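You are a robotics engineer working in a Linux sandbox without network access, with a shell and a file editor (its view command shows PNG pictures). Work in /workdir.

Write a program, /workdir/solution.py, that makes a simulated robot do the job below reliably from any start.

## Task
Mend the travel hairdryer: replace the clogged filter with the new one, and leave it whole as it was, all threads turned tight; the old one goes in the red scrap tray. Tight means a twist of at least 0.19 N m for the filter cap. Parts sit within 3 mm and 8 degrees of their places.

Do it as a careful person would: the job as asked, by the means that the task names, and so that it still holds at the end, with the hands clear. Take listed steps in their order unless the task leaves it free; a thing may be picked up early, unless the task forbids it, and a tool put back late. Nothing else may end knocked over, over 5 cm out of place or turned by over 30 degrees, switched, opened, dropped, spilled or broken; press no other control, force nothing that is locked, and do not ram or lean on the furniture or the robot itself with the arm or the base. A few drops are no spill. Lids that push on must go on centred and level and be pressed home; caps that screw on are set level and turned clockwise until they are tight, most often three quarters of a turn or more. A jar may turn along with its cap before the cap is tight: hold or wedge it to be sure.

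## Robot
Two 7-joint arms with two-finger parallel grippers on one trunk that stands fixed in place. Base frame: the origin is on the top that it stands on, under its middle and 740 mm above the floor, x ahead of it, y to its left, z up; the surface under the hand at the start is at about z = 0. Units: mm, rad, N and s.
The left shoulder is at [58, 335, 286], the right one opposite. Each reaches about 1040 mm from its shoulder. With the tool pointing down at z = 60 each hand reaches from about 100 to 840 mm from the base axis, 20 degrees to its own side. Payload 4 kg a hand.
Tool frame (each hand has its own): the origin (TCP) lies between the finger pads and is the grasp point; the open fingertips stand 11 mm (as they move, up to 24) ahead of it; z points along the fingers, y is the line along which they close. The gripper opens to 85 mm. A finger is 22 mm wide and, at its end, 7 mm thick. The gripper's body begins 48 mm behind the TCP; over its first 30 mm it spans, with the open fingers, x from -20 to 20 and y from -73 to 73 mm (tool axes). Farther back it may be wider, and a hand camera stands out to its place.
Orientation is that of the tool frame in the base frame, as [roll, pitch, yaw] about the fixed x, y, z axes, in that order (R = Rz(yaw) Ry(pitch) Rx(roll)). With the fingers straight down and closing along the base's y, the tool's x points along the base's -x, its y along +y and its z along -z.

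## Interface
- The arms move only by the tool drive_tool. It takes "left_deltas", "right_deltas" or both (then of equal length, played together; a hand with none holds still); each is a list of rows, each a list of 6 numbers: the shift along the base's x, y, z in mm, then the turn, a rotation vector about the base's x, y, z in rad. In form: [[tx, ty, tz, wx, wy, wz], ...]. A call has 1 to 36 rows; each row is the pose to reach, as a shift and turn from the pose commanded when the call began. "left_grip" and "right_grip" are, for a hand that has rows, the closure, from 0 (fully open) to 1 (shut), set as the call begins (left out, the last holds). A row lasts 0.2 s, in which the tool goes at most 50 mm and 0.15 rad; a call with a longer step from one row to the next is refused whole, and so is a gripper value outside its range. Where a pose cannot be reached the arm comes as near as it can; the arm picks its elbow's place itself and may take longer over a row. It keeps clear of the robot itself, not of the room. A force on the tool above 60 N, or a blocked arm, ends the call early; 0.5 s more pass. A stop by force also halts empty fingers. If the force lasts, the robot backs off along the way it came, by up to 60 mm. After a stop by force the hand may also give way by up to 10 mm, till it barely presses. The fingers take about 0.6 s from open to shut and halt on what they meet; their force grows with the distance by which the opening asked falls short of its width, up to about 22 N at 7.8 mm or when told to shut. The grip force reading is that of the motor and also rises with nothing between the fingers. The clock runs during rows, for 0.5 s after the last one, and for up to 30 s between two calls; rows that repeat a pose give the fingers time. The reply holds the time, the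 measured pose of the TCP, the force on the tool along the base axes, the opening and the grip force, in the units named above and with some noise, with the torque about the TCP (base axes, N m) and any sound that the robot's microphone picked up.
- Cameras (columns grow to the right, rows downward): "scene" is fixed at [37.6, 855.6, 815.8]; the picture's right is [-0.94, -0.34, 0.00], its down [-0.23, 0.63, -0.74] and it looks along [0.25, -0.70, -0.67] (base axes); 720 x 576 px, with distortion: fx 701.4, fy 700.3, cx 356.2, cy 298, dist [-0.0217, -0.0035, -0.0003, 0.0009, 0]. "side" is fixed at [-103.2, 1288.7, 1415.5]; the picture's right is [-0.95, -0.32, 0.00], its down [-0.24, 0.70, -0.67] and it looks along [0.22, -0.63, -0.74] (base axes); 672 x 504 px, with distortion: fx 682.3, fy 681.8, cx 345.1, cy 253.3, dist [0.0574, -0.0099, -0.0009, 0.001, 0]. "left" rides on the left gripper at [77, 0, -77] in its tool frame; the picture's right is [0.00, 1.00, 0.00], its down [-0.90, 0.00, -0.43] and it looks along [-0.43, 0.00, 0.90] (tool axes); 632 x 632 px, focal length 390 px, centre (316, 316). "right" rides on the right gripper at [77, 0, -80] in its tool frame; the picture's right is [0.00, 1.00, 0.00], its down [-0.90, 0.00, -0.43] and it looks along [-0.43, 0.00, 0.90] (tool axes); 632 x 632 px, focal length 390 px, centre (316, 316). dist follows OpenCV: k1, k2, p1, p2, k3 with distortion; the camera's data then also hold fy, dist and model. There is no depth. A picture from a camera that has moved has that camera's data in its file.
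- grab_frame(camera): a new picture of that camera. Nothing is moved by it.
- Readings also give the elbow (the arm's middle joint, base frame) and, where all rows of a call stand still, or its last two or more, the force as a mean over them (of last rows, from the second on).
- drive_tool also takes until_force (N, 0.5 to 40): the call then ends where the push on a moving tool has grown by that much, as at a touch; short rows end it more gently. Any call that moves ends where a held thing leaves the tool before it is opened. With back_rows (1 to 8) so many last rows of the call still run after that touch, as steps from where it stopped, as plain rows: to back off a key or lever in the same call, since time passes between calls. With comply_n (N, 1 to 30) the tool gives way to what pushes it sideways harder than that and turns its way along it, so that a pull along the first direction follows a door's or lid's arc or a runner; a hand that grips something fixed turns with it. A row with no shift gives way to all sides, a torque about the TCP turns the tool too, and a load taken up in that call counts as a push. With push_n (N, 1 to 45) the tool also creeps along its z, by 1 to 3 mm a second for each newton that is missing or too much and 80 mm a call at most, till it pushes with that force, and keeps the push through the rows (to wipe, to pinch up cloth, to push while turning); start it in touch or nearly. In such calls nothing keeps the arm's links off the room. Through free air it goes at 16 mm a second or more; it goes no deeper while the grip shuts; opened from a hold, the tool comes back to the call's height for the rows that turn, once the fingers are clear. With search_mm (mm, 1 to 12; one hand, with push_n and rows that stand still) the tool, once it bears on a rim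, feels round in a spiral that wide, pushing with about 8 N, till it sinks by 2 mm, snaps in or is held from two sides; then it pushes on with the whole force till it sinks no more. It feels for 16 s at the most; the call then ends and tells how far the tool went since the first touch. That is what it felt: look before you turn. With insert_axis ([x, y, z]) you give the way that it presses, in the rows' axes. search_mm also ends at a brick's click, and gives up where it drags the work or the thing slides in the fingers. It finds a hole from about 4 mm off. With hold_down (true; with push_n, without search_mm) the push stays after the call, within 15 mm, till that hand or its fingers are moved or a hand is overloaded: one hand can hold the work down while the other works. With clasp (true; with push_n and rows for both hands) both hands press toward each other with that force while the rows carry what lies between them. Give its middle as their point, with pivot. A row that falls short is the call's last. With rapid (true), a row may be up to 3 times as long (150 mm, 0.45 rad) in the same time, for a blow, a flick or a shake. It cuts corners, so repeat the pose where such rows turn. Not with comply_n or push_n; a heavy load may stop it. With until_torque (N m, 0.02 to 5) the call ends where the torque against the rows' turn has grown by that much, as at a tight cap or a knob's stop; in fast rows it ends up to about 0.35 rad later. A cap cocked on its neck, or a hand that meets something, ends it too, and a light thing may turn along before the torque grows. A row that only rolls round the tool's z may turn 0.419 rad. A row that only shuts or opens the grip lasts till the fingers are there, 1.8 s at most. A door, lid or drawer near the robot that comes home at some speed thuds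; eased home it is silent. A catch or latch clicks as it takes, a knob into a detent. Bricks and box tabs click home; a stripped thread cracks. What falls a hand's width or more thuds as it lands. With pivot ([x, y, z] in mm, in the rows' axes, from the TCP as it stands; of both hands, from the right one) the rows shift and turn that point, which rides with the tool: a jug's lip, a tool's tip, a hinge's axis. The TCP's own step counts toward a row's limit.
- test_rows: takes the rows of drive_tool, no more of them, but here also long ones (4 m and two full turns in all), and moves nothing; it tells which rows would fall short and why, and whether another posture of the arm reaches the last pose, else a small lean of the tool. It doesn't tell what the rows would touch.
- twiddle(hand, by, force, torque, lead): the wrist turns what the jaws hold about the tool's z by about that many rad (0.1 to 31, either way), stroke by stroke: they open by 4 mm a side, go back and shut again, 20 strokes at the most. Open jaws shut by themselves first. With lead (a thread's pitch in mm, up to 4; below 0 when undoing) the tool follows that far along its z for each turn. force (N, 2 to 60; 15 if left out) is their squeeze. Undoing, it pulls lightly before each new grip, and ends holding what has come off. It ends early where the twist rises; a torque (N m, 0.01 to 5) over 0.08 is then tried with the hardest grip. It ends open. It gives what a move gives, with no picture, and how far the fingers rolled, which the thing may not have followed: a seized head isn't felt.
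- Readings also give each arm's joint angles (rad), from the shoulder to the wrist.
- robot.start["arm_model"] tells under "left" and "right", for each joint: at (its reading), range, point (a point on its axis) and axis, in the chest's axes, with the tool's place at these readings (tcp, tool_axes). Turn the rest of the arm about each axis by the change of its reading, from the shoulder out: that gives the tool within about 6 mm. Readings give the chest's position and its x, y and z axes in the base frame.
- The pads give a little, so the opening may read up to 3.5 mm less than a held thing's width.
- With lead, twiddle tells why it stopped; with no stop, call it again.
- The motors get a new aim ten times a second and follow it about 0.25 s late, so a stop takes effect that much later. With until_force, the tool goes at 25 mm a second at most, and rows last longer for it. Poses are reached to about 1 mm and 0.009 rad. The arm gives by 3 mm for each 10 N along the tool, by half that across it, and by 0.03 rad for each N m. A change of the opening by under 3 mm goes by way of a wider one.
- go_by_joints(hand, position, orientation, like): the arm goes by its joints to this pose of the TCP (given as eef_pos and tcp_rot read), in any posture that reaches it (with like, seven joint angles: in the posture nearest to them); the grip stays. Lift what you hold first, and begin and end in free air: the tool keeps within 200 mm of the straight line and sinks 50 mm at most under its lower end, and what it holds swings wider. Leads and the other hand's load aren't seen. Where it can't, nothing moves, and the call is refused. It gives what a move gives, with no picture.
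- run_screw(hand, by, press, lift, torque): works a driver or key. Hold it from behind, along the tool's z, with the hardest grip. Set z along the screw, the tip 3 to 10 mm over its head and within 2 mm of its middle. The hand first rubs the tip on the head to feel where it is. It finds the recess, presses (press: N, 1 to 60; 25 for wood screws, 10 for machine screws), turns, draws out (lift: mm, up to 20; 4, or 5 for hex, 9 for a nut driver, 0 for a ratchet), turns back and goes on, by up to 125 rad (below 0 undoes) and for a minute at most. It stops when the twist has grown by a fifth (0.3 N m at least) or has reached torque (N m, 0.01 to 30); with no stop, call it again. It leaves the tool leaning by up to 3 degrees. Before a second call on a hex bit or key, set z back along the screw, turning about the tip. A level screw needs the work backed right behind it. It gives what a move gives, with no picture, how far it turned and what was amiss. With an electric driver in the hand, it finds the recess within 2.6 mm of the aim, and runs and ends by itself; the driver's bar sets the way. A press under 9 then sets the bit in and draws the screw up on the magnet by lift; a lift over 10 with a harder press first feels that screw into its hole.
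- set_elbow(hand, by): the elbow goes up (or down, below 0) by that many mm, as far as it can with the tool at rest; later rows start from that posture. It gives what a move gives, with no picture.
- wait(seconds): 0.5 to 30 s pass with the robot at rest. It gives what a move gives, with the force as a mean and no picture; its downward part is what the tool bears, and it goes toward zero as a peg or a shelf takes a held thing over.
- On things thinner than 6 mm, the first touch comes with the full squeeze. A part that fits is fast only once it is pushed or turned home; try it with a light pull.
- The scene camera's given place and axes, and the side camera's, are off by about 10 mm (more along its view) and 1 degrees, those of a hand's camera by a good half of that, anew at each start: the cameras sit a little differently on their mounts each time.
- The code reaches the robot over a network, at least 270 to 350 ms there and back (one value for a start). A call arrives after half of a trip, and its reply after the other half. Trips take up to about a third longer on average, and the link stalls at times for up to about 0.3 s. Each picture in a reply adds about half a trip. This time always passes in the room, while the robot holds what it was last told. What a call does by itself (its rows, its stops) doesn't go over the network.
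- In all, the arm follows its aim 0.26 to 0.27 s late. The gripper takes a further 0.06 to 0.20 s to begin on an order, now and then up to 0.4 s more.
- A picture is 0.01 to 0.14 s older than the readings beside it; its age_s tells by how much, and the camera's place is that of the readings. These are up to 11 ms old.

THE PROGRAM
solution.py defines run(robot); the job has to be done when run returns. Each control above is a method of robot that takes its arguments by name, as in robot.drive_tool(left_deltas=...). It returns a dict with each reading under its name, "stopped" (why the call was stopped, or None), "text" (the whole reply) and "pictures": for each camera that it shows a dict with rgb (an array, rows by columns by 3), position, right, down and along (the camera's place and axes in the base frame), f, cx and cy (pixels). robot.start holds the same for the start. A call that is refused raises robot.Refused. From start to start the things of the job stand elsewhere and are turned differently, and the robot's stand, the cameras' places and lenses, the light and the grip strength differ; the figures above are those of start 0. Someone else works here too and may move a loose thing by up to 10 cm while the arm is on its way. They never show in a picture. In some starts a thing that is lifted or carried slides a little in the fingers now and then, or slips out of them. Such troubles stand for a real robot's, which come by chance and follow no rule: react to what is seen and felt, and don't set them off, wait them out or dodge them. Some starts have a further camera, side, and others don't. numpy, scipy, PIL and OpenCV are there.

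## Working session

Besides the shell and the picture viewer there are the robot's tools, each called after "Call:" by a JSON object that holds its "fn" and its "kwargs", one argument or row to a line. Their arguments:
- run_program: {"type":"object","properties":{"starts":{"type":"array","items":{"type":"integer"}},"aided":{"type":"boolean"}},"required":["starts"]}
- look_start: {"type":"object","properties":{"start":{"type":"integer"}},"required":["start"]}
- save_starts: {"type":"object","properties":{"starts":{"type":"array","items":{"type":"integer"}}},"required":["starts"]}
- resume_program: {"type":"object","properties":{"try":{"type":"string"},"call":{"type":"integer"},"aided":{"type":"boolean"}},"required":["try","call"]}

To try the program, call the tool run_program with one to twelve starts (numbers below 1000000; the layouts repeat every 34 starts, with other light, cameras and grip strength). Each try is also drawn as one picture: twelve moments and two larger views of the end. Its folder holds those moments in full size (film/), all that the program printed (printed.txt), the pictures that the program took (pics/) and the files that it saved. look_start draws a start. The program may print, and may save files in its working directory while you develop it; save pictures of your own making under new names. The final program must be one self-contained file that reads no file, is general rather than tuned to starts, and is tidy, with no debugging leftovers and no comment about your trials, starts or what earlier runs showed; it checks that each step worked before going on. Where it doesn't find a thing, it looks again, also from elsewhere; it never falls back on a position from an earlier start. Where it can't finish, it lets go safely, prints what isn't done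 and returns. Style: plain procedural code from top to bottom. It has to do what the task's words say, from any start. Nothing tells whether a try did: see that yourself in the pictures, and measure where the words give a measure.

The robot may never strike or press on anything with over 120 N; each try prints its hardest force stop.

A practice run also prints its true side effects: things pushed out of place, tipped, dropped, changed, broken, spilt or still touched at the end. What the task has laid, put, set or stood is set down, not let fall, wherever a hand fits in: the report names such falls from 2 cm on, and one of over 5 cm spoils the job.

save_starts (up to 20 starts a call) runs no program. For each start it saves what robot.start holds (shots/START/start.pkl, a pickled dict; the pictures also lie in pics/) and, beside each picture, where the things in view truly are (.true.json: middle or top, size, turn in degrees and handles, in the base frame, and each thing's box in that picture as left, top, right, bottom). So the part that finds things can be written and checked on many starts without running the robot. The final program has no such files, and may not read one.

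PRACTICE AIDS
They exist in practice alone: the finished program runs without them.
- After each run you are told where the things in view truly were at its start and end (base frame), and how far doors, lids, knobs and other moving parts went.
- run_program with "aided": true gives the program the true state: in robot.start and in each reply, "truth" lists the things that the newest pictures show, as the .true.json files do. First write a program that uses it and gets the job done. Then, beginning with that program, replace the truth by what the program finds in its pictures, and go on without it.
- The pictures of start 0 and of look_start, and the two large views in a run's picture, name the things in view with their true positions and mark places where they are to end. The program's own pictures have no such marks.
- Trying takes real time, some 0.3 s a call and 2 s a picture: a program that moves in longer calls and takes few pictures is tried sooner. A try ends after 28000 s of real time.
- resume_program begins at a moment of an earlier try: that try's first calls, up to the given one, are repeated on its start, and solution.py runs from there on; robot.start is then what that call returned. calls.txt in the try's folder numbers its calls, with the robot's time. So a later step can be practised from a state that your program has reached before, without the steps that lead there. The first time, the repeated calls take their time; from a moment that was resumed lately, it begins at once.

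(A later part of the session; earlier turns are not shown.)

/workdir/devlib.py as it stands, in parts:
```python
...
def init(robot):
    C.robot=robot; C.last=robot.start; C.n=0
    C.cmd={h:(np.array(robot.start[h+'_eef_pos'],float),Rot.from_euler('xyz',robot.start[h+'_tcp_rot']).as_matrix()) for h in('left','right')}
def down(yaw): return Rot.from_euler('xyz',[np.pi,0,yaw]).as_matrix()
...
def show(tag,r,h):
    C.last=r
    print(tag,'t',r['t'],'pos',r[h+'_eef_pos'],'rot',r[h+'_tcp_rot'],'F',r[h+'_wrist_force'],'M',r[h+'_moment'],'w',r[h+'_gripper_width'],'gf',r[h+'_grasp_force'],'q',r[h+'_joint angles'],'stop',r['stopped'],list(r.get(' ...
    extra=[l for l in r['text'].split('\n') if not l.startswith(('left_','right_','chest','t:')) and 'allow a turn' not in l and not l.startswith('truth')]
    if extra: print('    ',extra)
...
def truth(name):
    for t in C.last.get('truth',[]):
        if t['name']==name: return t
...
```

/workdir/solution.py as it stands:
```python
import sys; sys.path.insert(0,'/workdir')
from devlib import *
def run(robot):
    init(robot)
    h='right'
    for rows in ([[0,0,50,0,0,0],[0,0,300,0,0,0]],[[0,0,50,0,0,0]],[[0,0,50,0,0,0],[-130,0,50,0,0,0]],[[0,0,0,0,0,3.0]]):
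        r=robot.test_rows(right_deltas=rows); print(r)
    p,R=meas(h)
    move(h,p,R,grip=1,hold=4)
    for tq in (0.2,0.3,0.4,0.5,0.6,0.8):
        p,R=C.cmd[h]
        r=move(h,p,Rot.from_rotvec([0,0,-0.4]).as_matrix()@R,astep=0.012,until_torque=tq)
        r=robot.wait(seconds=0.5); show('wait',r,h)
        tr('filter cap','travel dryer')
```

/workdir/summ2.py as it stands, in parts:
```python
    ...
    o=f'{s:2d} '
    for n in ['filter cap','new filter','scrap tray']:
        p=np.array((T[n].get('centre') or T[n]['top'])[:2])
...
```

```bash
cd /workdir; cat > aided.py <<'E'
import pickle
from types import SimpleNamespace
import numpy as np
from scipy.spatial.transform import Rotation

HANDS = ("left", "right")
CARRY_Z = 220.0
SURVEY_Z = 400.0
FILTER = dict(name="new filter", radius=19.0, height=22.0, grip_z=32.0)
OLD = dict(name="clogged filter", radius=19.0, height=22.0, grip_z=32.0)
CAP = dict(name="filter cap", radius=28.5, height=31.5, grip_z=26.0)
job = SimpleNamespace()

class Stop(Exception): pass

def wrap(a): return (a + np.pi) % (2 * np.pi) - np.pi
def unit(a): return np.array([np.cos(a), np.sin(a)])
def frame(yaw, lean=0.0): return Rotation.from_euler("xyz", [np.pi, lean, yaw]).as_matrix()
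def angles(R):
    return np.arctan2(R[1, 1], R[0, 1]) + np.pi / 2, np.arcsin(-R[2, 0])
def measured(hand):
    return np.array(job.reply[hand + "_eef_pos"], float), Rotation.from_euler("xyz", job.reply[hand + "_tcp_rot"]).as_matrix()
def width(hand): return job.reply[hand + "_gripper_width"]
def log(tag, hand):
    r = job.reply
    extra = [l for l in r['text'].split('\n') if not l.startswith(('left_','right_','chest','t:','truth','stopped')) and 'allow a turn' not in l]
    print(f"{r['t']:6.1f} {tag} {hand} p{r[hand+'_eef_pos']} r{r[hand+'_tcp_rot']} F{r[hand+'_wrist_force']} w{r[hand+'_gripper_width']} q{r[hand+'_joint angles']}", r['stopped'] or '', extra or '')

def rows_to(hand, poses):
    p0, R0 = job.aim[hand]
    return [[*(p - p0), *Rotation.from_matrix(R @ R0.T).as_rotvec()] for p, R in poses]

def drive(hand, poses, grip=None, **options):
    for i in range(0, len(poses), 36):
        part = poses[i:i + 36]
        args = {hand + "_deltas": [[float(v) for v in r] for r in rows_to(hand, part)], **options}
        if grip is not None: args[hand + "_grip"] = float(grip)
        job.reply = job.robot.drive_tool(**args)
        log('drive', hand)
        p, R = measured(hand)
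        off = np.linalg.norm(p - part[-1][0]) > 5 or Rotation.from_matrix(R @ part[-1][1].T).magnitude() > 0.03
        if job.reply["stopped"] or off:
            job.aim[hand] = (p, R)
            return False
        job.aim[hand] = part[-1]
    return True

def line(a, b, step=40.0, turn=0.13):
    shift, spin = b[0] - a[0], Rotation.from_matrix(b[1] @ a[1].T).as_rotvec()
    n = max(1, int(np.ceil(max(np.linalg.norm(shift) / step, np.linalg.norm(spin) / turn))))
    return [(a[0] + shift * k, Rotation.from_rotvec(spin * k).as_matrix() @ a[1]) for k in np.arange(1, n + 1) / n]

def move(hand, p, R=None, step=40.0, **options):
    R = job.aim[hand][1] if R is None else R
    return drive(hand, line(job.aim[hand], (np.array(p, float), R), step), **options)

def polar(hand, p, R):
    d = p[:2] - job.shoulder[hand][:2]
    az = np.arctan2(d[1], d[0])
    yaw, lean = angles(R)
    return np.array([az, np.linalg.norm(d), p[2], wrap(yaw - az), lean])

def route(hand, p, R):
    p0, R0 = job.aim[hand]
    a = (np.r_[p0[:2], max(p0[2], CARRY_Z)], R0)
    b = (np.r_[p[:2], max(p[2], CARRY_Z)], R)
    poses = line((p0, R0), a) if p0[2] < CARRY_Z - 2 else []
    u, v = polar(hand, *a), polar(hand, *b)
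    d = v - u
    n = int(np.ceil(max(np.linalg.norm([d[0] * max(u[1], v[1]), d[1], d[2]]) / 40, np.hypot(d[0] + d[3], d[4]) / 0.125, 1)))
    for k in np.arange(1, n + 1) / n:
        az, r, z, roll, lean = u + d * k
        poses.append((np.r_[job.shoulder[hand][:2] + r * unit(az), z], frame(az + roll, lean)))
    if p[2] < CARRY_Z - 2: poses += line(b, (p, R))
    return poses

def can_reach(hand, poses):
    poses = poses[::-1][::max(1, int(np.ceil(len(poses) / 30)))][::-1]
    r = job.robot.test_rows(**{hand + "_deltas": [[float(v) for v in r] for r in rows_to(hand, poses)]})
    ok = "fall short" not in r["text"]
    if not ok: print('   test:', r['text'][:200])
    return ok

def travel(hand, p, R, **options):
    return drive(hand, route(hand, np.array(p, float), R), **options)

def set_opening(hand, mm):
    drive(hand, [job.aim[hand]] * 4, grip=float(np.clip(1 - mm / 85, 0, 1)))

def settle(hand, p, R, tolerance=0.45):
    p = np.array(p, float)
    move(hand, p, R)
    for _ in range(4):
        err = p - measured(hand)[0]
        if np.linalg.norm(err[:2]) < tolerance: break
        drive(hand, [(job.aim[hand][0] + 0.8 * err, R)] * 2)

def in_range(hand, p, R):
    d = p - 309.5 * R[:, 2] - job.shoulder[hand]
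    return 255 < np.linalg.norm(d) < 715

def hand_points(opening):
    h = opening / 2
    pts = [(x, s * y, z) for x in (-11, 0, 11) for s in (-1, 1) for y, z in ((h, 21), (h + 8, 21), (h + 10, 0), (h + 16, -15))]
    pts += [(x, s * y, z) for x in (-20, 20) for s in (-1, 1) for y, z in ((h + 24, -30), (63 + h / 4, -48), (63 + h / 4, -78), (30, -48))]
    pts += [(*(r * unit(a)), z) for a in np.arange(12) * np.pi / 6 for r, z in ((40, -75), (42, -105), (45, -140), (46, -190), (46, -240))]
    pts += [(x, y, z) for x in (55, 80, 105) for y in (-20, 20) for z in (-65, -100)]
    pts += [(x, y, z) for x in (45, 90) for y in (-45, 0, 45) for z in (-145, -175)]
    return np.array(pts, float)

def gap(points, obstacles):
    best = np.full(len(points), 1e3)
    for a, b, radius, top in obstacles:
        ab = b - a
        k = np.clip((points[:, :2] - a) @ ab / max(ab @ ab, 1e-9), 0, 1)
        side = np.linalg.norm(points[:, :2] - a - k[:, None] * ab, axis=1) - radius
        over = points[:, 2] - top
        best = np.minimum(best, np.where((side > 0) & (over > 0), np.hypot(side, over), np.maximum(side, over)))
    return best

def obstacles(skip=None):
    c, u = job.dryer, unit(job.handle)
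    out = [(c, c, 33, 170), (c, c + 145 * u, 24, 146), (c, c + 85 * u, 48, 10), (np.zeros(2), np.zeros(2), 70, 200)]
    out += [(s[:2], s[:2], 55, 340) for s in job.shoulder.values()]
    t, yaw = job.tray
    corners = [t + 54 * i * unit(yaw) + 41 * j * unit(yaw + np.pi / 2) for i, j in ((1, 1), (1, -1), (-1, -1), (-1, 1))]
    out += [(corners[i], corners[i - 1], 2, 25) for i in range(4)]
    for th in (FILTER, CAP):
        if th is not skip and th['name'] in job.place:
            out.append((job.place[th['name']], job.place[th['name']], th['radius'], th['height']))
    return out

def poses_at(p, opening, hands, skip=None, leans=(0, 8, -8, 16, -16, 24, -24, 32, -32)):
    pts, obs, found = hand_points(opening), obstacles(skip), []
    for hand in hands:
        az = polar(hand, p, frame(0))[0]
        for lean in np.radians(leans):
            for roll in np.radians(np.arange(-135, 136, 15)):
                R = frame(az + roll, lean)
                if not (in_range(hand, p, R) and in_range(hand, np.r_[p[:2], CARRY_Z], R)): continue
                room = gap(p + pts @ R.T, obs).min()
                if room < 4: continue
                cost = (hand != job.worker) * 30 + (lean != 0) * 20 + abs(lean) * 20 + max(0, 20 - room) * 2 + abs(roll) * 2 + 3 * np.cos(az + roll)
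                found.append((cost, hand, R, room))
    return sorted(found, key=lambda c: c[0])

def snap(cam, tag):
    r = job.robot.grab_frame(camera=cam)
    pic = r["pictures"][cam]
    T = {t['name']: t for t in r.get('truth', [])}
    job.truth.update(T)
    job.n += 1
    info = dict(tag=tag, cam=cam, truth=T, pose=measured(cam) if cam in HANDS else None, width=width(cam) if cam in HANDS else None)
    pickle.dump((pic, info), open(f'g{job.n:03d}_{tag}.pkl', 'wb'))
    print('   snap', job.n, tag, [(n, T[n]['centre'], T[n].get('tilt')) for n in ('new filter', 'clogged filter', 'filter cap') if n in T], T.get('scrap tray', {}).get('top'))
    return pic, T

def perch(hand, azimuth, radius=260.0):
    az = np.radians(azimuth) * (1 if hand == "left" else -1)
    return travel(hand, np.r_[job.shoulder[hand][:2] + radius * unit(az), SURVEY_Z], frame(az))

def use(hand):
    other = HANDS[hand == "left"]
    if job.parked.get(other) is not True:
        perch(other, 90 if other == 'left' else 0)
    job.parked = {other: True}

def free_spot(near):
    obs = obstacles()
    best = []
    for x in np.arange(0, job.dryer[0] + 170, 10):
        for y in np.arange(job.dryer[1] - 270, job.dryer[1] + 30, 10):
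            p = np.array([x, y, 25.])
            if not (in_range(job.worker, p, frame(0)) and in_range(job.worker, p + [0, 0, 200], frame(0))): continue
            room = gap(np.array([[x, y, 0.]]), obs)[0]
            if room > 45 and np.linalg.norm(p[:2] - job.tray[0]) > 90:
                best.append((np.linalg.norm(p[:2] - near) * 0.1 - min(room, 80), x, y))
    return np.array(min(best)[1:])

def choose(p, opening, hands, skip=None, **kw):
    for cost, hand, R, room in poses_at(p, opening, hands, skip, **kw)[:25]:
        use(hand)
        if can_reach(hand, route(hand, p, R)):
            print('   pose', hand, np.round(np.degrees(angles(R))), 'room', round(room), 'cost', round(cost))
            return hand, R
    raise Stop(f'no pose for {p}')

def holding(hand, th): return abs(width(hand) - 2 * th['radius']) < 5

def lower(hand, z_from, z_to):
    p = job.aim[hand][0]
    move(hand, [*p[:2], z_from])
    return not move(hand, [*p[:2], z_to], step=2.0, until_force=4)

def let_go(hand, th):
    set_opening(hand, 2 * th['radius'] + 14)
    p = job.aim[hand][0]
    move(hand, p + [0, 0, 55], step=20)
    snap(hand, 'left_' + th['name'][:3])

def put_down(hand, th):
    spot = free_spot(job.dryer)
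    print('spot', spot)
    p = np.r_[spot, th['grip_z']]
    lean = angles(job.aim[hand][1])[1]
    _, R = choose(p, 2 * th['radius'] + 14, [hand], th, leans=[np.degrees(lean) if abs(lean) > 0.06 else 0])
    travel(hand, [*spot, CARRY_Z], R)
    if not holding(hand, th): return
    snap(hand, 'spot_' + th['name'][:3])
    lower(hand, th['grip_z'] + 20, th['grip_z'] - 14)
    job.place[th['name']] = spot
    let_go(hand, th)

def fetch(th):
    for attempt in range(8):
        t = job.truth[th['name']]
        if t['tilt'] > 20 or t['centre'][2] > 40 or t['centre'][2] < 0: raise Stop(f'tumbled {t}')
        xy = np.array(t['centre'][:2])
        job.place[th['name']] = xy
        opening = min(85, 2 * th['radius'] + 18)
        hand, R = choose(np.r_[xy, th['grip_z']], opening, HANDS, th)
        travel(hand, [*xy, CARRY_Z], R, grip=0)
        snap(hand, 'far_' + th['name'][:3])
        if np.linalg.norm(np.array(job.truth[th['name']]['centre'][:2]) - xy) > 3: print('MOVED'); continue
        move(hand, [*xy, th['grip_z'] + 45], grip=1 - opening / 85)
        snap(hand, 'near_' + th['name'][:3])
        if np.linalg.norm(np.array(job.truth[th['name']]['centre'][:2]) - xy) > 3: print('MOVED'); continue
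        settle(hand, [*xy, th['grip_z'] + 25], R, 0.8)
        move(hand, job.aim[hand][0] - [0, 0, 25], step=4, until_force=5)
        set_opening(hand, 0)
        snap(hand, 'grip_' + th['name'][:3])
        move(hand, job.aim[hand][0] + [0, 0, 25], step=10)
        if not holding(hand, th): lost(hand, th); continue
        del job.place[th['name']]
        if th is OLD or hand == job.worker and abs(angles(R)[1]) < 0.01: return hand
        put_down(hand, th)
    raise Stop('fetch')

def lost(hand, th):
    print('LOST', th['name'], job.reply['text'])
    job.robot.wait(seconds=2)
    snap(hand, 'lost'); snap('scene', 'lost')
    p, R = job.aim[hand]
    move(hand, [*p[:2], max(p[2], CARRY_Z + 30)], grip=0)
    snap(hand, 'lost')
    move(hand, job.aim[hand][0], frame(angles(R)[0] + (1 if polar(hand, p, R)[3] < 0 else -1)))
    snap(hand, 'lost')

def axis():
    for n in ('new filter', 'clogged filter', 'filter cap'):
        c = job.truth[n]['centre']
        if 140 < c[2] < 153: return np.array(c[:2])
    return job.dryer

def run(robot):
    job.robot, job.reply, job.n = robot, robot.start, 0
    job.aim = {h: measured(h) for h in HANDS}
    job.shoulder = {h: np.array([60., 330. * s, 286.]) for h, s in zip(HANDS, (1, -1))}
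    job.truth = {t['name']: t for t in robot.start['truth']}
    job.parked, job.place = {}, {}
    try: work()
    except Stop as e: print('STOP', e)

def work():
    robot = job.robot
    use('left')
    for az in (-45, 0, 45, 90):
        perch('left', az); snap('left', 'survey')
    job.parked['left'] = True
    snap('scene', 'scene')
    job.dryer, job.handle = np.array(job.truth['filter cap']['centre'][:2]), 0.0
    t = job.truth['scrap tray']; job.tray = (np.array(t['top'][:2]), np.radians(t['yaw']))
    job.place['new filter'] = np.array(job.truth['new filter']['centre'][:2])
    hand = job.worker = max(HANDS, key=lambda h: in_range(h, np.r_[job.dryer, 160], frame(0)) * 1000 - abs(np.linalg.norm(job.dryer - job.shoulder[h][:2]) - 520) * (h == 'left'))
    use(hand)
    az = polar(hand, np.r_[job.dryer, 0], frame(0))[0]
    side = 1 if hand == 'left' else -1
    mid = az + side * (0.9 if hand == 'right' else 0)
    for d, z, sh in ((0, 285, 0), (-1.3, 215, 0), (-0.65, 250, -40), (0.65, 215, -35), (1.3, 215, 0), (0, 190, 0)):
        travel(hand, [*(job.dryer + sh * unit(mid + d)), z], frame(mid + d)); snap(hand, 'calib')
    R = frame(mid)
    settle(hand, [*job.dryer, 185], R)
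    move(hand, job.aim[hand][0] - [0, 0, 24], step=4, until_force=5)
    for k in range(4):
        job.reply = robot.twiddle(hand=hand, by=-16, force=25, lead=-3); log('twiddle', hand)
        job.aim[hand] = measured(hand)
        if 'come off' in str(job.reply['stopped']): break
    snap(hand, 'off')
    move(hand, job.aim[hand][0] + [0, 0, 30], step=5)
    move(hand, [*job.aim[hand][0][:2], CARRY_Z + 10], frame(angles(job.aim[hand][1])[0]))
    snap(hand, 'held_cap')
    if holding(hand, CAP): put_down(hand, CAP)
    if CAP['name'] not in job.place: lost(hand, CAP)
    for d in (1.0, 0):
        travel(hand, [*job.dryer, 205], frame(mid + d), grip=0); snap(hand, 'old')
    job.dryer = axis()
    settle(hand, [*job.dryer, 190], R)
    set_opening(hand, 54)
    move(hand, job.aim[hand][0] - [0, 0, 20], step=4, until_force=5)
    set_opening(hand, 0)
    snap(hand, 'grip_old')
    move(hand, job.aim[hand][0] + [0, 0, 12], step=3)
    move(hand, [*job.dryer, CARRY_Z + 10])
    snap(hand, 'held_old')
    for attempt in range(5):
        if not holding(hand, OLD):
            lost(hand, OLD); hand = fetch(OLD)
        t = job.truth['scrap tray']; job.tray = (np.array(t['top'][:2]), np.radians(t['yaw']))
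        p = np.r_[job.tray[0], 36]
        _, Rt = choose(p, 50, [hand])
        travel(hand, [*p[:2], CARRY_Z], Rt)
        if not holding(hand, OLD): continue
        snap(hand, 'tray')
        move(hand, [*p[:2], 90])
        if not holding(hand, OLD): continue
        snap(hand, 'tray')
        if np.linalg.norm(np.array(job.truth['scrap tray']['top'][:2]) - p[:2]) > 3: print('MOVED'); continue
        lower(hand, 60, 20)
        let_go(hand, OLD)
        break
    move(hand, [*p[:2], CARRY_Z], grip=0); snap(hand, 'tray_done')
    hand = job.worker; use(hand)
    for d in (1.0, 0):
        travel(hand, [*job.dryer, 200], frame(mid + d), grip=0); snap(hand, 'well')
    for th, bottom in ((FILTER, 138), (CAP, 141)):
        for attempt in range(4):
            fetch(th)
            travel(hand, [*(job.dryer - 35 * unit(mid)), 230], R)
            if not holding(hand, th): lost(hand, th); continue
            snap(hand, 'aim_' + th['name'][:3])
            off = np.array(job.truth[th['name']]['centre']) - measured(hand)[0]
            print('in hand', np.round(R.T @ off, 1), job.truth[th['name']]['tilt'])
            job.dryer = axis()
            move(hand, [*job.dryer, 215])
            if not holding(hand, th): lost(hand, th); continue
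            for dx, dy in ((0, 0), (1, 0), (-1, 0), (0, 1), (0, -1), (1.5, 1.5), (-1.5, -1.5), (1.5, -1.5), (-1.5, 1.5)):
                settle(hand, [job.dryer[0] + dx, job.dryer[1] + dy, (148 if th is FILTER else 164) + th['grip_z']], R)
                move(hand, [*job.aim[hand][0][:2], 130 + th['grip_z']], step=1.5, until_force=4)
                snap(hand, 'in_' + th['name'][:3])
                if th is CAP or job.truth[th['name']]['centre'][2] < 152: break
            break
        if th is FILTER:
            let_go(hand, th)
            for d in (1.0, 0):
                travel(hand, [*job.dryer, 205], frame(mid + d), grip=0); snap(hand, 'seated')
    for k in range(3):
        job.reply = robot.twiddle(hand=hand, by=18, force=25, lead=3, torque=0.35); log('twiddle', hand)
        job.aim[hand] = measured(hand)
        if job.reply['stopped']: break
    move(hand, job.aim[hand][0] + [0, 0, 55], step=10, grip=0)
    for d in (1.0, 0):
        travel(hand, [*job.dryer, 215], frame(mid + d), grip=0); snap(hand, 'closed')
    perch(hand, 0)
E
cp aided.py solution.py
```

```text
(no output)
```

Call:
{"fn": "run_program", "kwargs": {
  "starts": [0,17,1],
  "aided": true
}}

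```text
start 0: the program ran to its end; ended at 121 s after 43 calls; force stops 0; side effects: inlet cap is still touched; picture: runs/008_start0/film.png
truly, at the start (base frame, mm): new filter middle [302.0, 376.0, 11.0], turned -34.0 degrees; filter cap middle [203.0, 303.0, 151.0], turned 0.0 degrees; clogged filter middle [203.0, 303.0, 149.0], turned 0.0 degrees; scrap tray top [225.0, 138.0, 4.0], turned -98.0 degrees; long pin row middle [265.0, -17.0, 14.0], turned -94.0 degrees; dryer leaflet middle [566.0, 179.0, 133.0], turned -95.0 degrees; long pin row middle [265.0, -62.0, 14.0], turned -90.0 degrees; short pin row middle [265.0, -107.0, 14.0], turned -86.0 degrees; red scrap tray middle [225.0, 138.0, 13.0], turned -98.0 degrees; travel dryer middle [268.0, 303.0, 77.0], turned 0.0 degrees; long pin row middle [182.0, -37.0, 14.0], turned -94.0 degrees; long pin row middle [265.0, -152.0, 14.0], turned -94.0 degrees; short pin row middle [265.0, -197.0, 14.0], turned -90.0 degrees; brush body middle [182.0, -197.0, 7.0], turned -90.0 degrees; hairbrush leaflet middle [581.0, -267.0, 133.0], turned -90.0 degrees; long pin row middle [265.0, -242.0, 14.0], turned -86.0 degrees
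truly, at the end (base frame, mm): new filter middle [302.0, 376.0, 11.0], turned -34.0 degrees; filter cap middle [203.0, 303.0, 217.0], turned -103.0 degrees; clogged filter middle [205.0, 302.0, 149.0], turned 2.0 degrees; scrap tray top [225.0, 138.0, 4.0], turned -98.0 degrees; travel dryer middle [269.0, 304.0, 77.0], turned 1.0 degrees; red scrap tray middle [225.0, 138.0, 13.0], turned -98.0 degrees; long pin row middle [265.0, -17.0, 14.0], turned -94.0 degrees; dryer leaflet middle [566.0, 179.0, 133.0], turned -95.0 degrees; long pin row middle [182.0, -37.0, 14.0], turned -94.0 degrees; long pin row middle [265.0, -62.0, 14.0], turned -90.0 degrees
.269, 0.737, 0.218, 1.487, 0.403]  
 116.0 drive right p[202.8, 302.4, 228.2] r[3.141, 0.002, 1.843] F[-0.8, 0.1, -1.6] w56.6 q[1.271, 0.935, -0.269, 0.653, 0.216, 1.573, 0.412]  
   snap 13 held_cap [('new filter', [302.0, 376.0, 11.0], 0), ('clogged filter', [205.0, 302.0, 149.0], 0), ('filter cap', [203.0, 303.0, 218.0], 0)] [225.0, 138.0, 4.0]
spot [110. 203.]
   test: right hand would fall short: row 4, 5, 6, 7, 8, 9, 10, 11, 12, 13, 14, 15, 16, 17, 18, 19, 20, 21, 22, 23 (row 4: the arm would meet the other arm; short by 9.0 mm and 0.14 rad; another posture of the
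   test: right hand would fall short: row 5, 6, 7, 8, 9, 10, 11, 12, 13, 14, 15, 16, 17, 18, 19, 20, 21, 22, 23, 24, 25, 26, 27 (row 5: the arm would meet the other arm; short by 10.0 mm and 0.175 rad; another
   test: right hand would fall short: row 4, 5, 6, 7, 8, 9, 10, 11, 12, 13, 14, 15, 16, 17, 18, 19, 20, 21, 22, 23, 24, 25 (row 4: the arm would meet the other arm; short by 6.0 mm and 0.087 rad; another postu
   test: right hand would fall short: row 3, 4, 5, 6, 7, 8, 9, 10, 11, 12, 13, 14, 15 (row 3: the arm would meet the other arm; short by 3.0 mm and 0.035 rad; another posture of the arm reaches the last pose)
   test: right hand would fall short: row 4, 5, 6, 7, 8, 9, 10, 11, 12, 13, 14, 15, 16, 17, 18, 19 (row 4: the arm would meet the other arm; short by 8.0 mm and 0.087 rad; another posture of the arm reaches th
   test: right hand would fall short: row 3, 4, 5, 6, 7, 8, 9, 10, 11, 12, 13, 14, 15, 16, 17, 18, 19, 20, 21 (row 3: the arm would meet the other arm; short by 4.0 mm and 0.052 rad; another posture of the arm
   test: right hand would fall short: row 4, 5, 6, 7, 8, 9, 10, 11, 12, 13, 14, 15, 16, 17 (row 4: the arm would meet the other arm; short by 11.0 mm and 0.122 rad; another posture of the arm reaches the last 
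   test: right hand would fall short: row 4, 5, 6, 7, 8, 9, 10, 11, 12, 13, 14, 15, 16, 17, 18, 19, 20, 21 (row 4: the arm would meet the other arm; short by 5.0 mm and 0.07 rad; another posture of the arm rea
   test: right hand would fall short: row 3, 4, 5, 6, 7, 8, 9, 10, 11, 12, 13, 14, 15, 16, 17, 18, 19 (row 3: the arm would meet the other arm; short by 7.0 mm and 0.087 rad; another posture of the arm reaches
   test: right hand would fall short: row 3, 4, 5, 6, 7, 8, 9, 10, 11, 12, 13, 14, 15, 16, 17 (row 3: the arm would meet the other arm; short by 11.0 mm and 0.122 rad; another posture of the arm reaches the la
STOP no pose for [110. 203.  26.]

start 17: the program ran to its end; ended at 375 s after 159 calls; force stops 0; side effects: none; picture: runs/008_start17/film.png
truly, at the start (base frame, mm): new filter middle [212.0, 383.0, 11.0], turned 142.0 degrees; filter cap middle [153.0, 553.0, 151.0], turned 0.0 degrees; clogged filter middle [153.0, 553.0, 149.0], turned 0.0 degrees; scrap tray top [42.0, 504.0, 4.0], turned 180.0 degrees; hairbrush leaflet middle [531.0, -17.0, 133.0], turned -90.0 degrees; travel dryer middle [218.0, 553.0, 77.0], turned 0.0 degrees; short pin row middle [215.0, 53.0, 14.0], turned -90.0 degrees; long pin row middle [215.0, 98.0, 14.0], turned -94.0 degrees; long pin row middle [215.0, 8.0, 14.0], turned -86.0 degrees; short pin row middle [215.0, 143.0, 14.0], turned -86.0 degrees; long pin row middle [215.0, 188.0, 14.0], turned -90.0 degrees; brush grip middle [213.0, -85.0, 9.0], turned -85.0 degrees; long pin row middle [215.0, 233.0, 14.0], turned -94.0 degrees; brush body middle [132.0, 53.0, 7.0], turned -90.0 degrees; red scrap tray middle [42.0, 504.0, 13.0], turned 180.0 degrees; long pin row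 middle [132.0, 213.0, 14.0], turned -94.0 degrees
truly, at the end (base frame, mm): new filter middle [153.0, 553.0, 149.0], turned -107.0 degrees; filter cap middle [154.0, 553.0, 151.0], turned -1.0 degrees; clogged filter middle [43.0, 499.0, 15.0], turned 30.0 degrees; scrap tray top [42.0, 504.0, 4.0], turned 180.0 degrees; dryer leaflet middle [520.0, 430.0, 133.0], turned -94.0 degrees; travel dryer middle [219.0, 553.0, 77.0], turned 1.0 degrees; long pin row middle [215.0, 233.0, 14.0], turned -94.0 degrees; long pin row middle [215.0, 188.0, 14.0], turned -90.0 degrees; peg block middle [207.0, -192.0, 10.0], turned -90.0 degrees; short pin row middle [215.0, 143.0, 14.0], turned -86.0 degrees; long pin row middle [132.0, 213.0, 14.0], turned -94.0 degrees
.4, 435.6, 50.9] r[3.14, -0.003, 2.763] F[0.2, 0.0, -0.1] w56.7 q[-0.534, 0.461, -0.155, 2.426, 0.271, 0.271, -2.628]  
 297.7 drive left p[141.1, 520.4, 229.0] r[3.14, 0.0, 1.181] F[-0.5, -0.5, -0.2] w56.7 q[-0.977, -0.154, 0.169, 2.269, 0.028, 1.025, -0.052]  
   snap 49 aim_fil [('new filter', [153.0, 553.0, 149.0], 0), ('clogged filter', [43.0, 499.0, 15.0], 0), ('filter cap', [141.0, 519.0, 218.0], 0)] [42.0, 504.0, 4.0]
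in hand [-1.3  0.4 11. ] 0
 299.3 drive left p[153.0, 552.6, 215.7] r[3.14, 0.002, 1.174] F[-0.1, -0.1, 0.4] w56.7 q[-0.976, -0.042, 0.199, 2.225, 0.009, 0.96, -0.005]  
 300.4 drive left p[153.2, 552.2, 190.6] r[-3.141, 0.0, 1.173] F[-0.4, 0.5, 1.0] w56.7 q[-0.977, 0.003, 0.206, 2.283, -0.002, 0.855, 0.01]  
 301.7 drive left p[153.2, 553.3, 189.9] r[-3.141, 0.0, 1.174] F[0.1, 0.5, -0.1] w56.7 q[-0.977, 0.009, 0.206, 2.281, -0.003, 0.853, 0.012]  
 306.5 drive left p[152.3, 553.5, 165.7] r[-3.141, 0.002, 1.173] F[-0.1, 0.3, -0.4] w56.7 q[-0.983, 0.063, 0.215, 2.332, -0.021, 0.749, 0.038] stopped in row 19 (left hand): the force on the tool changed by as much as was asked; the commanded pose now lies on the row's line, as far along as the tool got 
   snap 50 in_fil [('new filter', [151.0, 552.0, 149.0], 0), ('clogged filter', [43.0, 499.0, 15.0], 0), ('filter cap', [152.0, 552.0, 155.0], 0)] [42.0, 504.0, 4.0]
 362.2 twiddle left p[153.0, 554.9, 162.7] r[3.14, 0.005, 0.974] F[-0.5, -1.0, 0.7] w71.1 q[-0.803, 0.075, 0.41, 2.335, -0.044, 0.744, 0.271] the twist at the wrist rose to the torque asked for ['fingers rolled: 9.128', 'strokes: 6']
 364.4 drive left p[153.1, 555.5, 217.4] r[3.141, 0.004, 0.972] F[-0.6, -0.6, 0.3] w85.2 q[-0.777, -0.044, 0.394, 2.22, 0.021, 0.967, 0.187]  
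 367.6 drive left p[153.0, 552.8, 214.9] r[-3.142, -0.002, 2.175] F[0.5, 0.1, -1.3] w85.2 q[-0.82, -0.049, 0.346, 2.234, 0.023, 0.951, -1.023]  
   snap 51 closed [('new filter', [153.0, 553.0, 149.0], 0), ('clogged filter', [43.0, 499.0, 15.0], 0), ('filter cap', [154.0, 553.0, 151.0], 0)] [42.0, 504.0, 4.0]
 371.1 drive left p[153.3, 552.6, 215.1] r[-3.14, 0.0, 1.178] F[-0.9, -0.3, 0.5] w85.2 q[-0.759, -0.051, 0.403, 2.234, 0.026, 0.955, -0.031]  
   snap 52 closed [('new filter', [153.0, 553.0, 149.0], 0), ('clogged filter', [43.0, 499.0, 15.0], 0), ('filter cap', [154.0, 553.0, 151.0], 0)] [42.0, 504.0, 4.0]
 374.8 drive left p[320.5, 330.5, 400.3] r[-3.133, -0.004, -0.002] F[0.0, -0.3, -0.4] w85.2 q[-0.204, -0.127, -0.173, 1.674, -0.014, 1.59, 0.035]

start 1: the program ran to its end; ended at 350 s after 125 calls; force stops 0; side effects: none; picture: runs/008_start1/film.png
truly, at the start (base frame, mm): new filter middle [165.0, 219.0, 11.0], turned 170.0 degrees; filter cap middle [203.0, 303.0, 151.0], turned 0.0 degrees; clogged filter middle [203.0, 303.0, 149.0], turned 0.0 degrees; scrap tray top [175.0, 101.0, 4.0], turned -87.0 degrees; dryer leaflet middle [508.0, 188.0, 133.0], turned -88.0 degrees; long pin row middle [265.0, -17.0, 14.0], turned -94.0 degrees; long pin row middle [265.0, -62.0, 14.0], turned -90.0 degrees; travel dryer middle [268.0, 303.0, 77.0], turned 0.0 degrees; short pin row middle [265.0, -107.0, 14.0], turned -86.0 degrees; red scrap tray middle [175.0, 101.0, 13.0], turned -87.0 degrees; long pin row middle [182.0, -37.0, 14.0], turned -94.0 degrees; long pin row middle [265.0, -152.0, 14.0], turned -94.0 degrees; short pin row middle [265.0, -197.0, 14.0], turned -90.0 degrees; brush body middle [182.0, -197.0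, 7.0], turned -90.0 degrees; long pin row middle [265.0, -242.0, 14.0], turned -86.0 degrees; hairbrush leaflet middle [581.0, -267.0, 133.0], turned -90.0 degrees
truly, at the end (base frame, mm): new filter middle [204.0, 303.0, 149.0], turned 172.0 degrees; filter cap middle [204.0, 304.0, 151.0], turned 58.0 degrees; clogged filter middle [176.0, 101.0, 15.0], turned 155.0 degrees; scrap tray top [175.0, 101.0, 4.0], turned -87.0 degrees; brush grip middle [263.0, -335.0, 9.0], turned -85.0 degrees; long pin row middle [265.0, -242.0, 14.0], turned -86.0 degrees; hairbrush leaflet middle [581.0, -267.0, 133.0], turned -90.0 degrees; peg block middle [257.0, -442.0, 10.0], turned -90.0 degrees; short pin row middle [265.0, -197.0, 14.0], turned -90.0 degrees; long pin row middle [265.0, -152.0, 14.0], turned -94.0 degrees; brush body middle [182.0, -197.0, 7.0], turned -90.0 degrees
 q[1.367, 0.846, -0.054, 0.808, 0.038, 1.489, -0.958]  
   snap 37 aim_fil [('new filter', [204.0, 304.0, 149.0], 0), ('clogged filter', [176.0, 101.0, 15.0], 0), ('filter cap', [174.0, 289.0, 219.0], 1)] [175.0, 101.0, 4.0]
in hand [ 1.9 -0.4 11.4] 1
 245.5 drive right p[203.9, 304.8, 214.7] r[-3.14, 0.0, 0.449] F[-0.4, -0.2, -0.5] w56.6 q[1.33, 0.927, -0.051, 0.689, 0.038, 1.524, -0.913]  
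 246.6 drive right p[204.8, 305.3, 190.5] r[-3.138, -0.003, 0.447] F[-0.3, 0.4, 0.6] w56.6 q[1.328, 0.934, -0.049, 0.754, 0.042, 1.449, -0.915]  
 247.9 drive right p[203.9, 303.7, 188.7] r[-3.14, -0.002, 0.448] F[-0.2, 0.3, 0.3] w56.6 q[1.33, 0.932, -0.049, 0.764, 0.042, 1.443, -0.916]  
 252.1 drive right p[204.4, 302.5, 170.8] r[-3.142, -0.002, 0.449] F[-0.3, 0.4, 0.4] w56.6 q[1.326, 0.939, -0.051, 0.808, 0.042, 1.395, -0.916] stopped in row 17 (right hand): the force on the tool changed by as much as was asked; the commanded pose now lies on the row's line, as far along as the tool got 
   snap 38 in_fil [('new filter', [204.0, 303.0, 149.0], 0), ('clogged filter', [176.0, 101.0, 15.0], 0), ('filter cap', [206.0, 303.0, 160.0], 0)] [175.0, 101.0, 4.0]
 315.7 twiddle right p[203.4, 304.6, 168.3] r[3.129, -0.002, -1.646] F[1.0, -0.5, 0.0] w70.7 q[1.463, 0.956, 0.354, 0.803, -0.3, 1.424, -2.854]  ['fingers rolled: 14.661', 'strokes: 6']
 336.9 twiddle right p[203.9, 306.2, 169.5] r[-3.135, 0.001, 1.397] F[0.7, 0.0, 0.2] w70.8 q[1.265, 0.967, -0.232, 0.775, 0.187, 1.417, -0.033] the twist at the wrist rose to the torque asked for ['fingers rolled: 0.017', 'strokes: 2']
 339.0 drive right p[203.8, 307.2, 224.2] r[-3.135, 0.0, 1.397] F[-0.2, 0.2, -0.9] w85.3 q[1.279, 0.951, -0.232, 0.63, 0.182, 1.574, -0.019]  
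 340.3 drive right p[204.4, 304.5, 214.9] r[-3.14, -0.007, 1.45] F[-0.3, 1.2, -0.1] w85.3 q[1.271, 0.935, -0.241, 0.695, 0.19, 1.52, 0.026]  
   snap 39 closed [('new filter', [204.0, 303.0, 149.0], 0), ('clogged filter', [176.0, 101.0, 15.0], 0), ('filter cap', [204.0, 304.0, 151.0], 0)] [175.0, 101.0, 4.0]
 343.6 drive right p[203.6, 304.5, 215.3] r[-3.142, -0.002, 0.452] F[-0.2, 0.4, -0.3] w85.3 q[1.328, 0.929, -0.061, 0.688, 0.051, 1.527, -0.915]  
   snap 40 closed [('new filter', [204.0, 303.0, 149.0], 0), ('clogged filter', [176.0, 101.0, 15.0], 0), ('filter cap', [204.0, 304.0, 151.0], 0)] [175.0, 101.0, 4.0]
 350.2 drive right p[319.7, -330.3, 400.1] r[-3.137, -0.004, -0.002] F[-0.5, -0.5, -0.5] w85.3 q[0.26, -0.143, 0.223, 1.689, 0.026, 1.588, -0.038]
```

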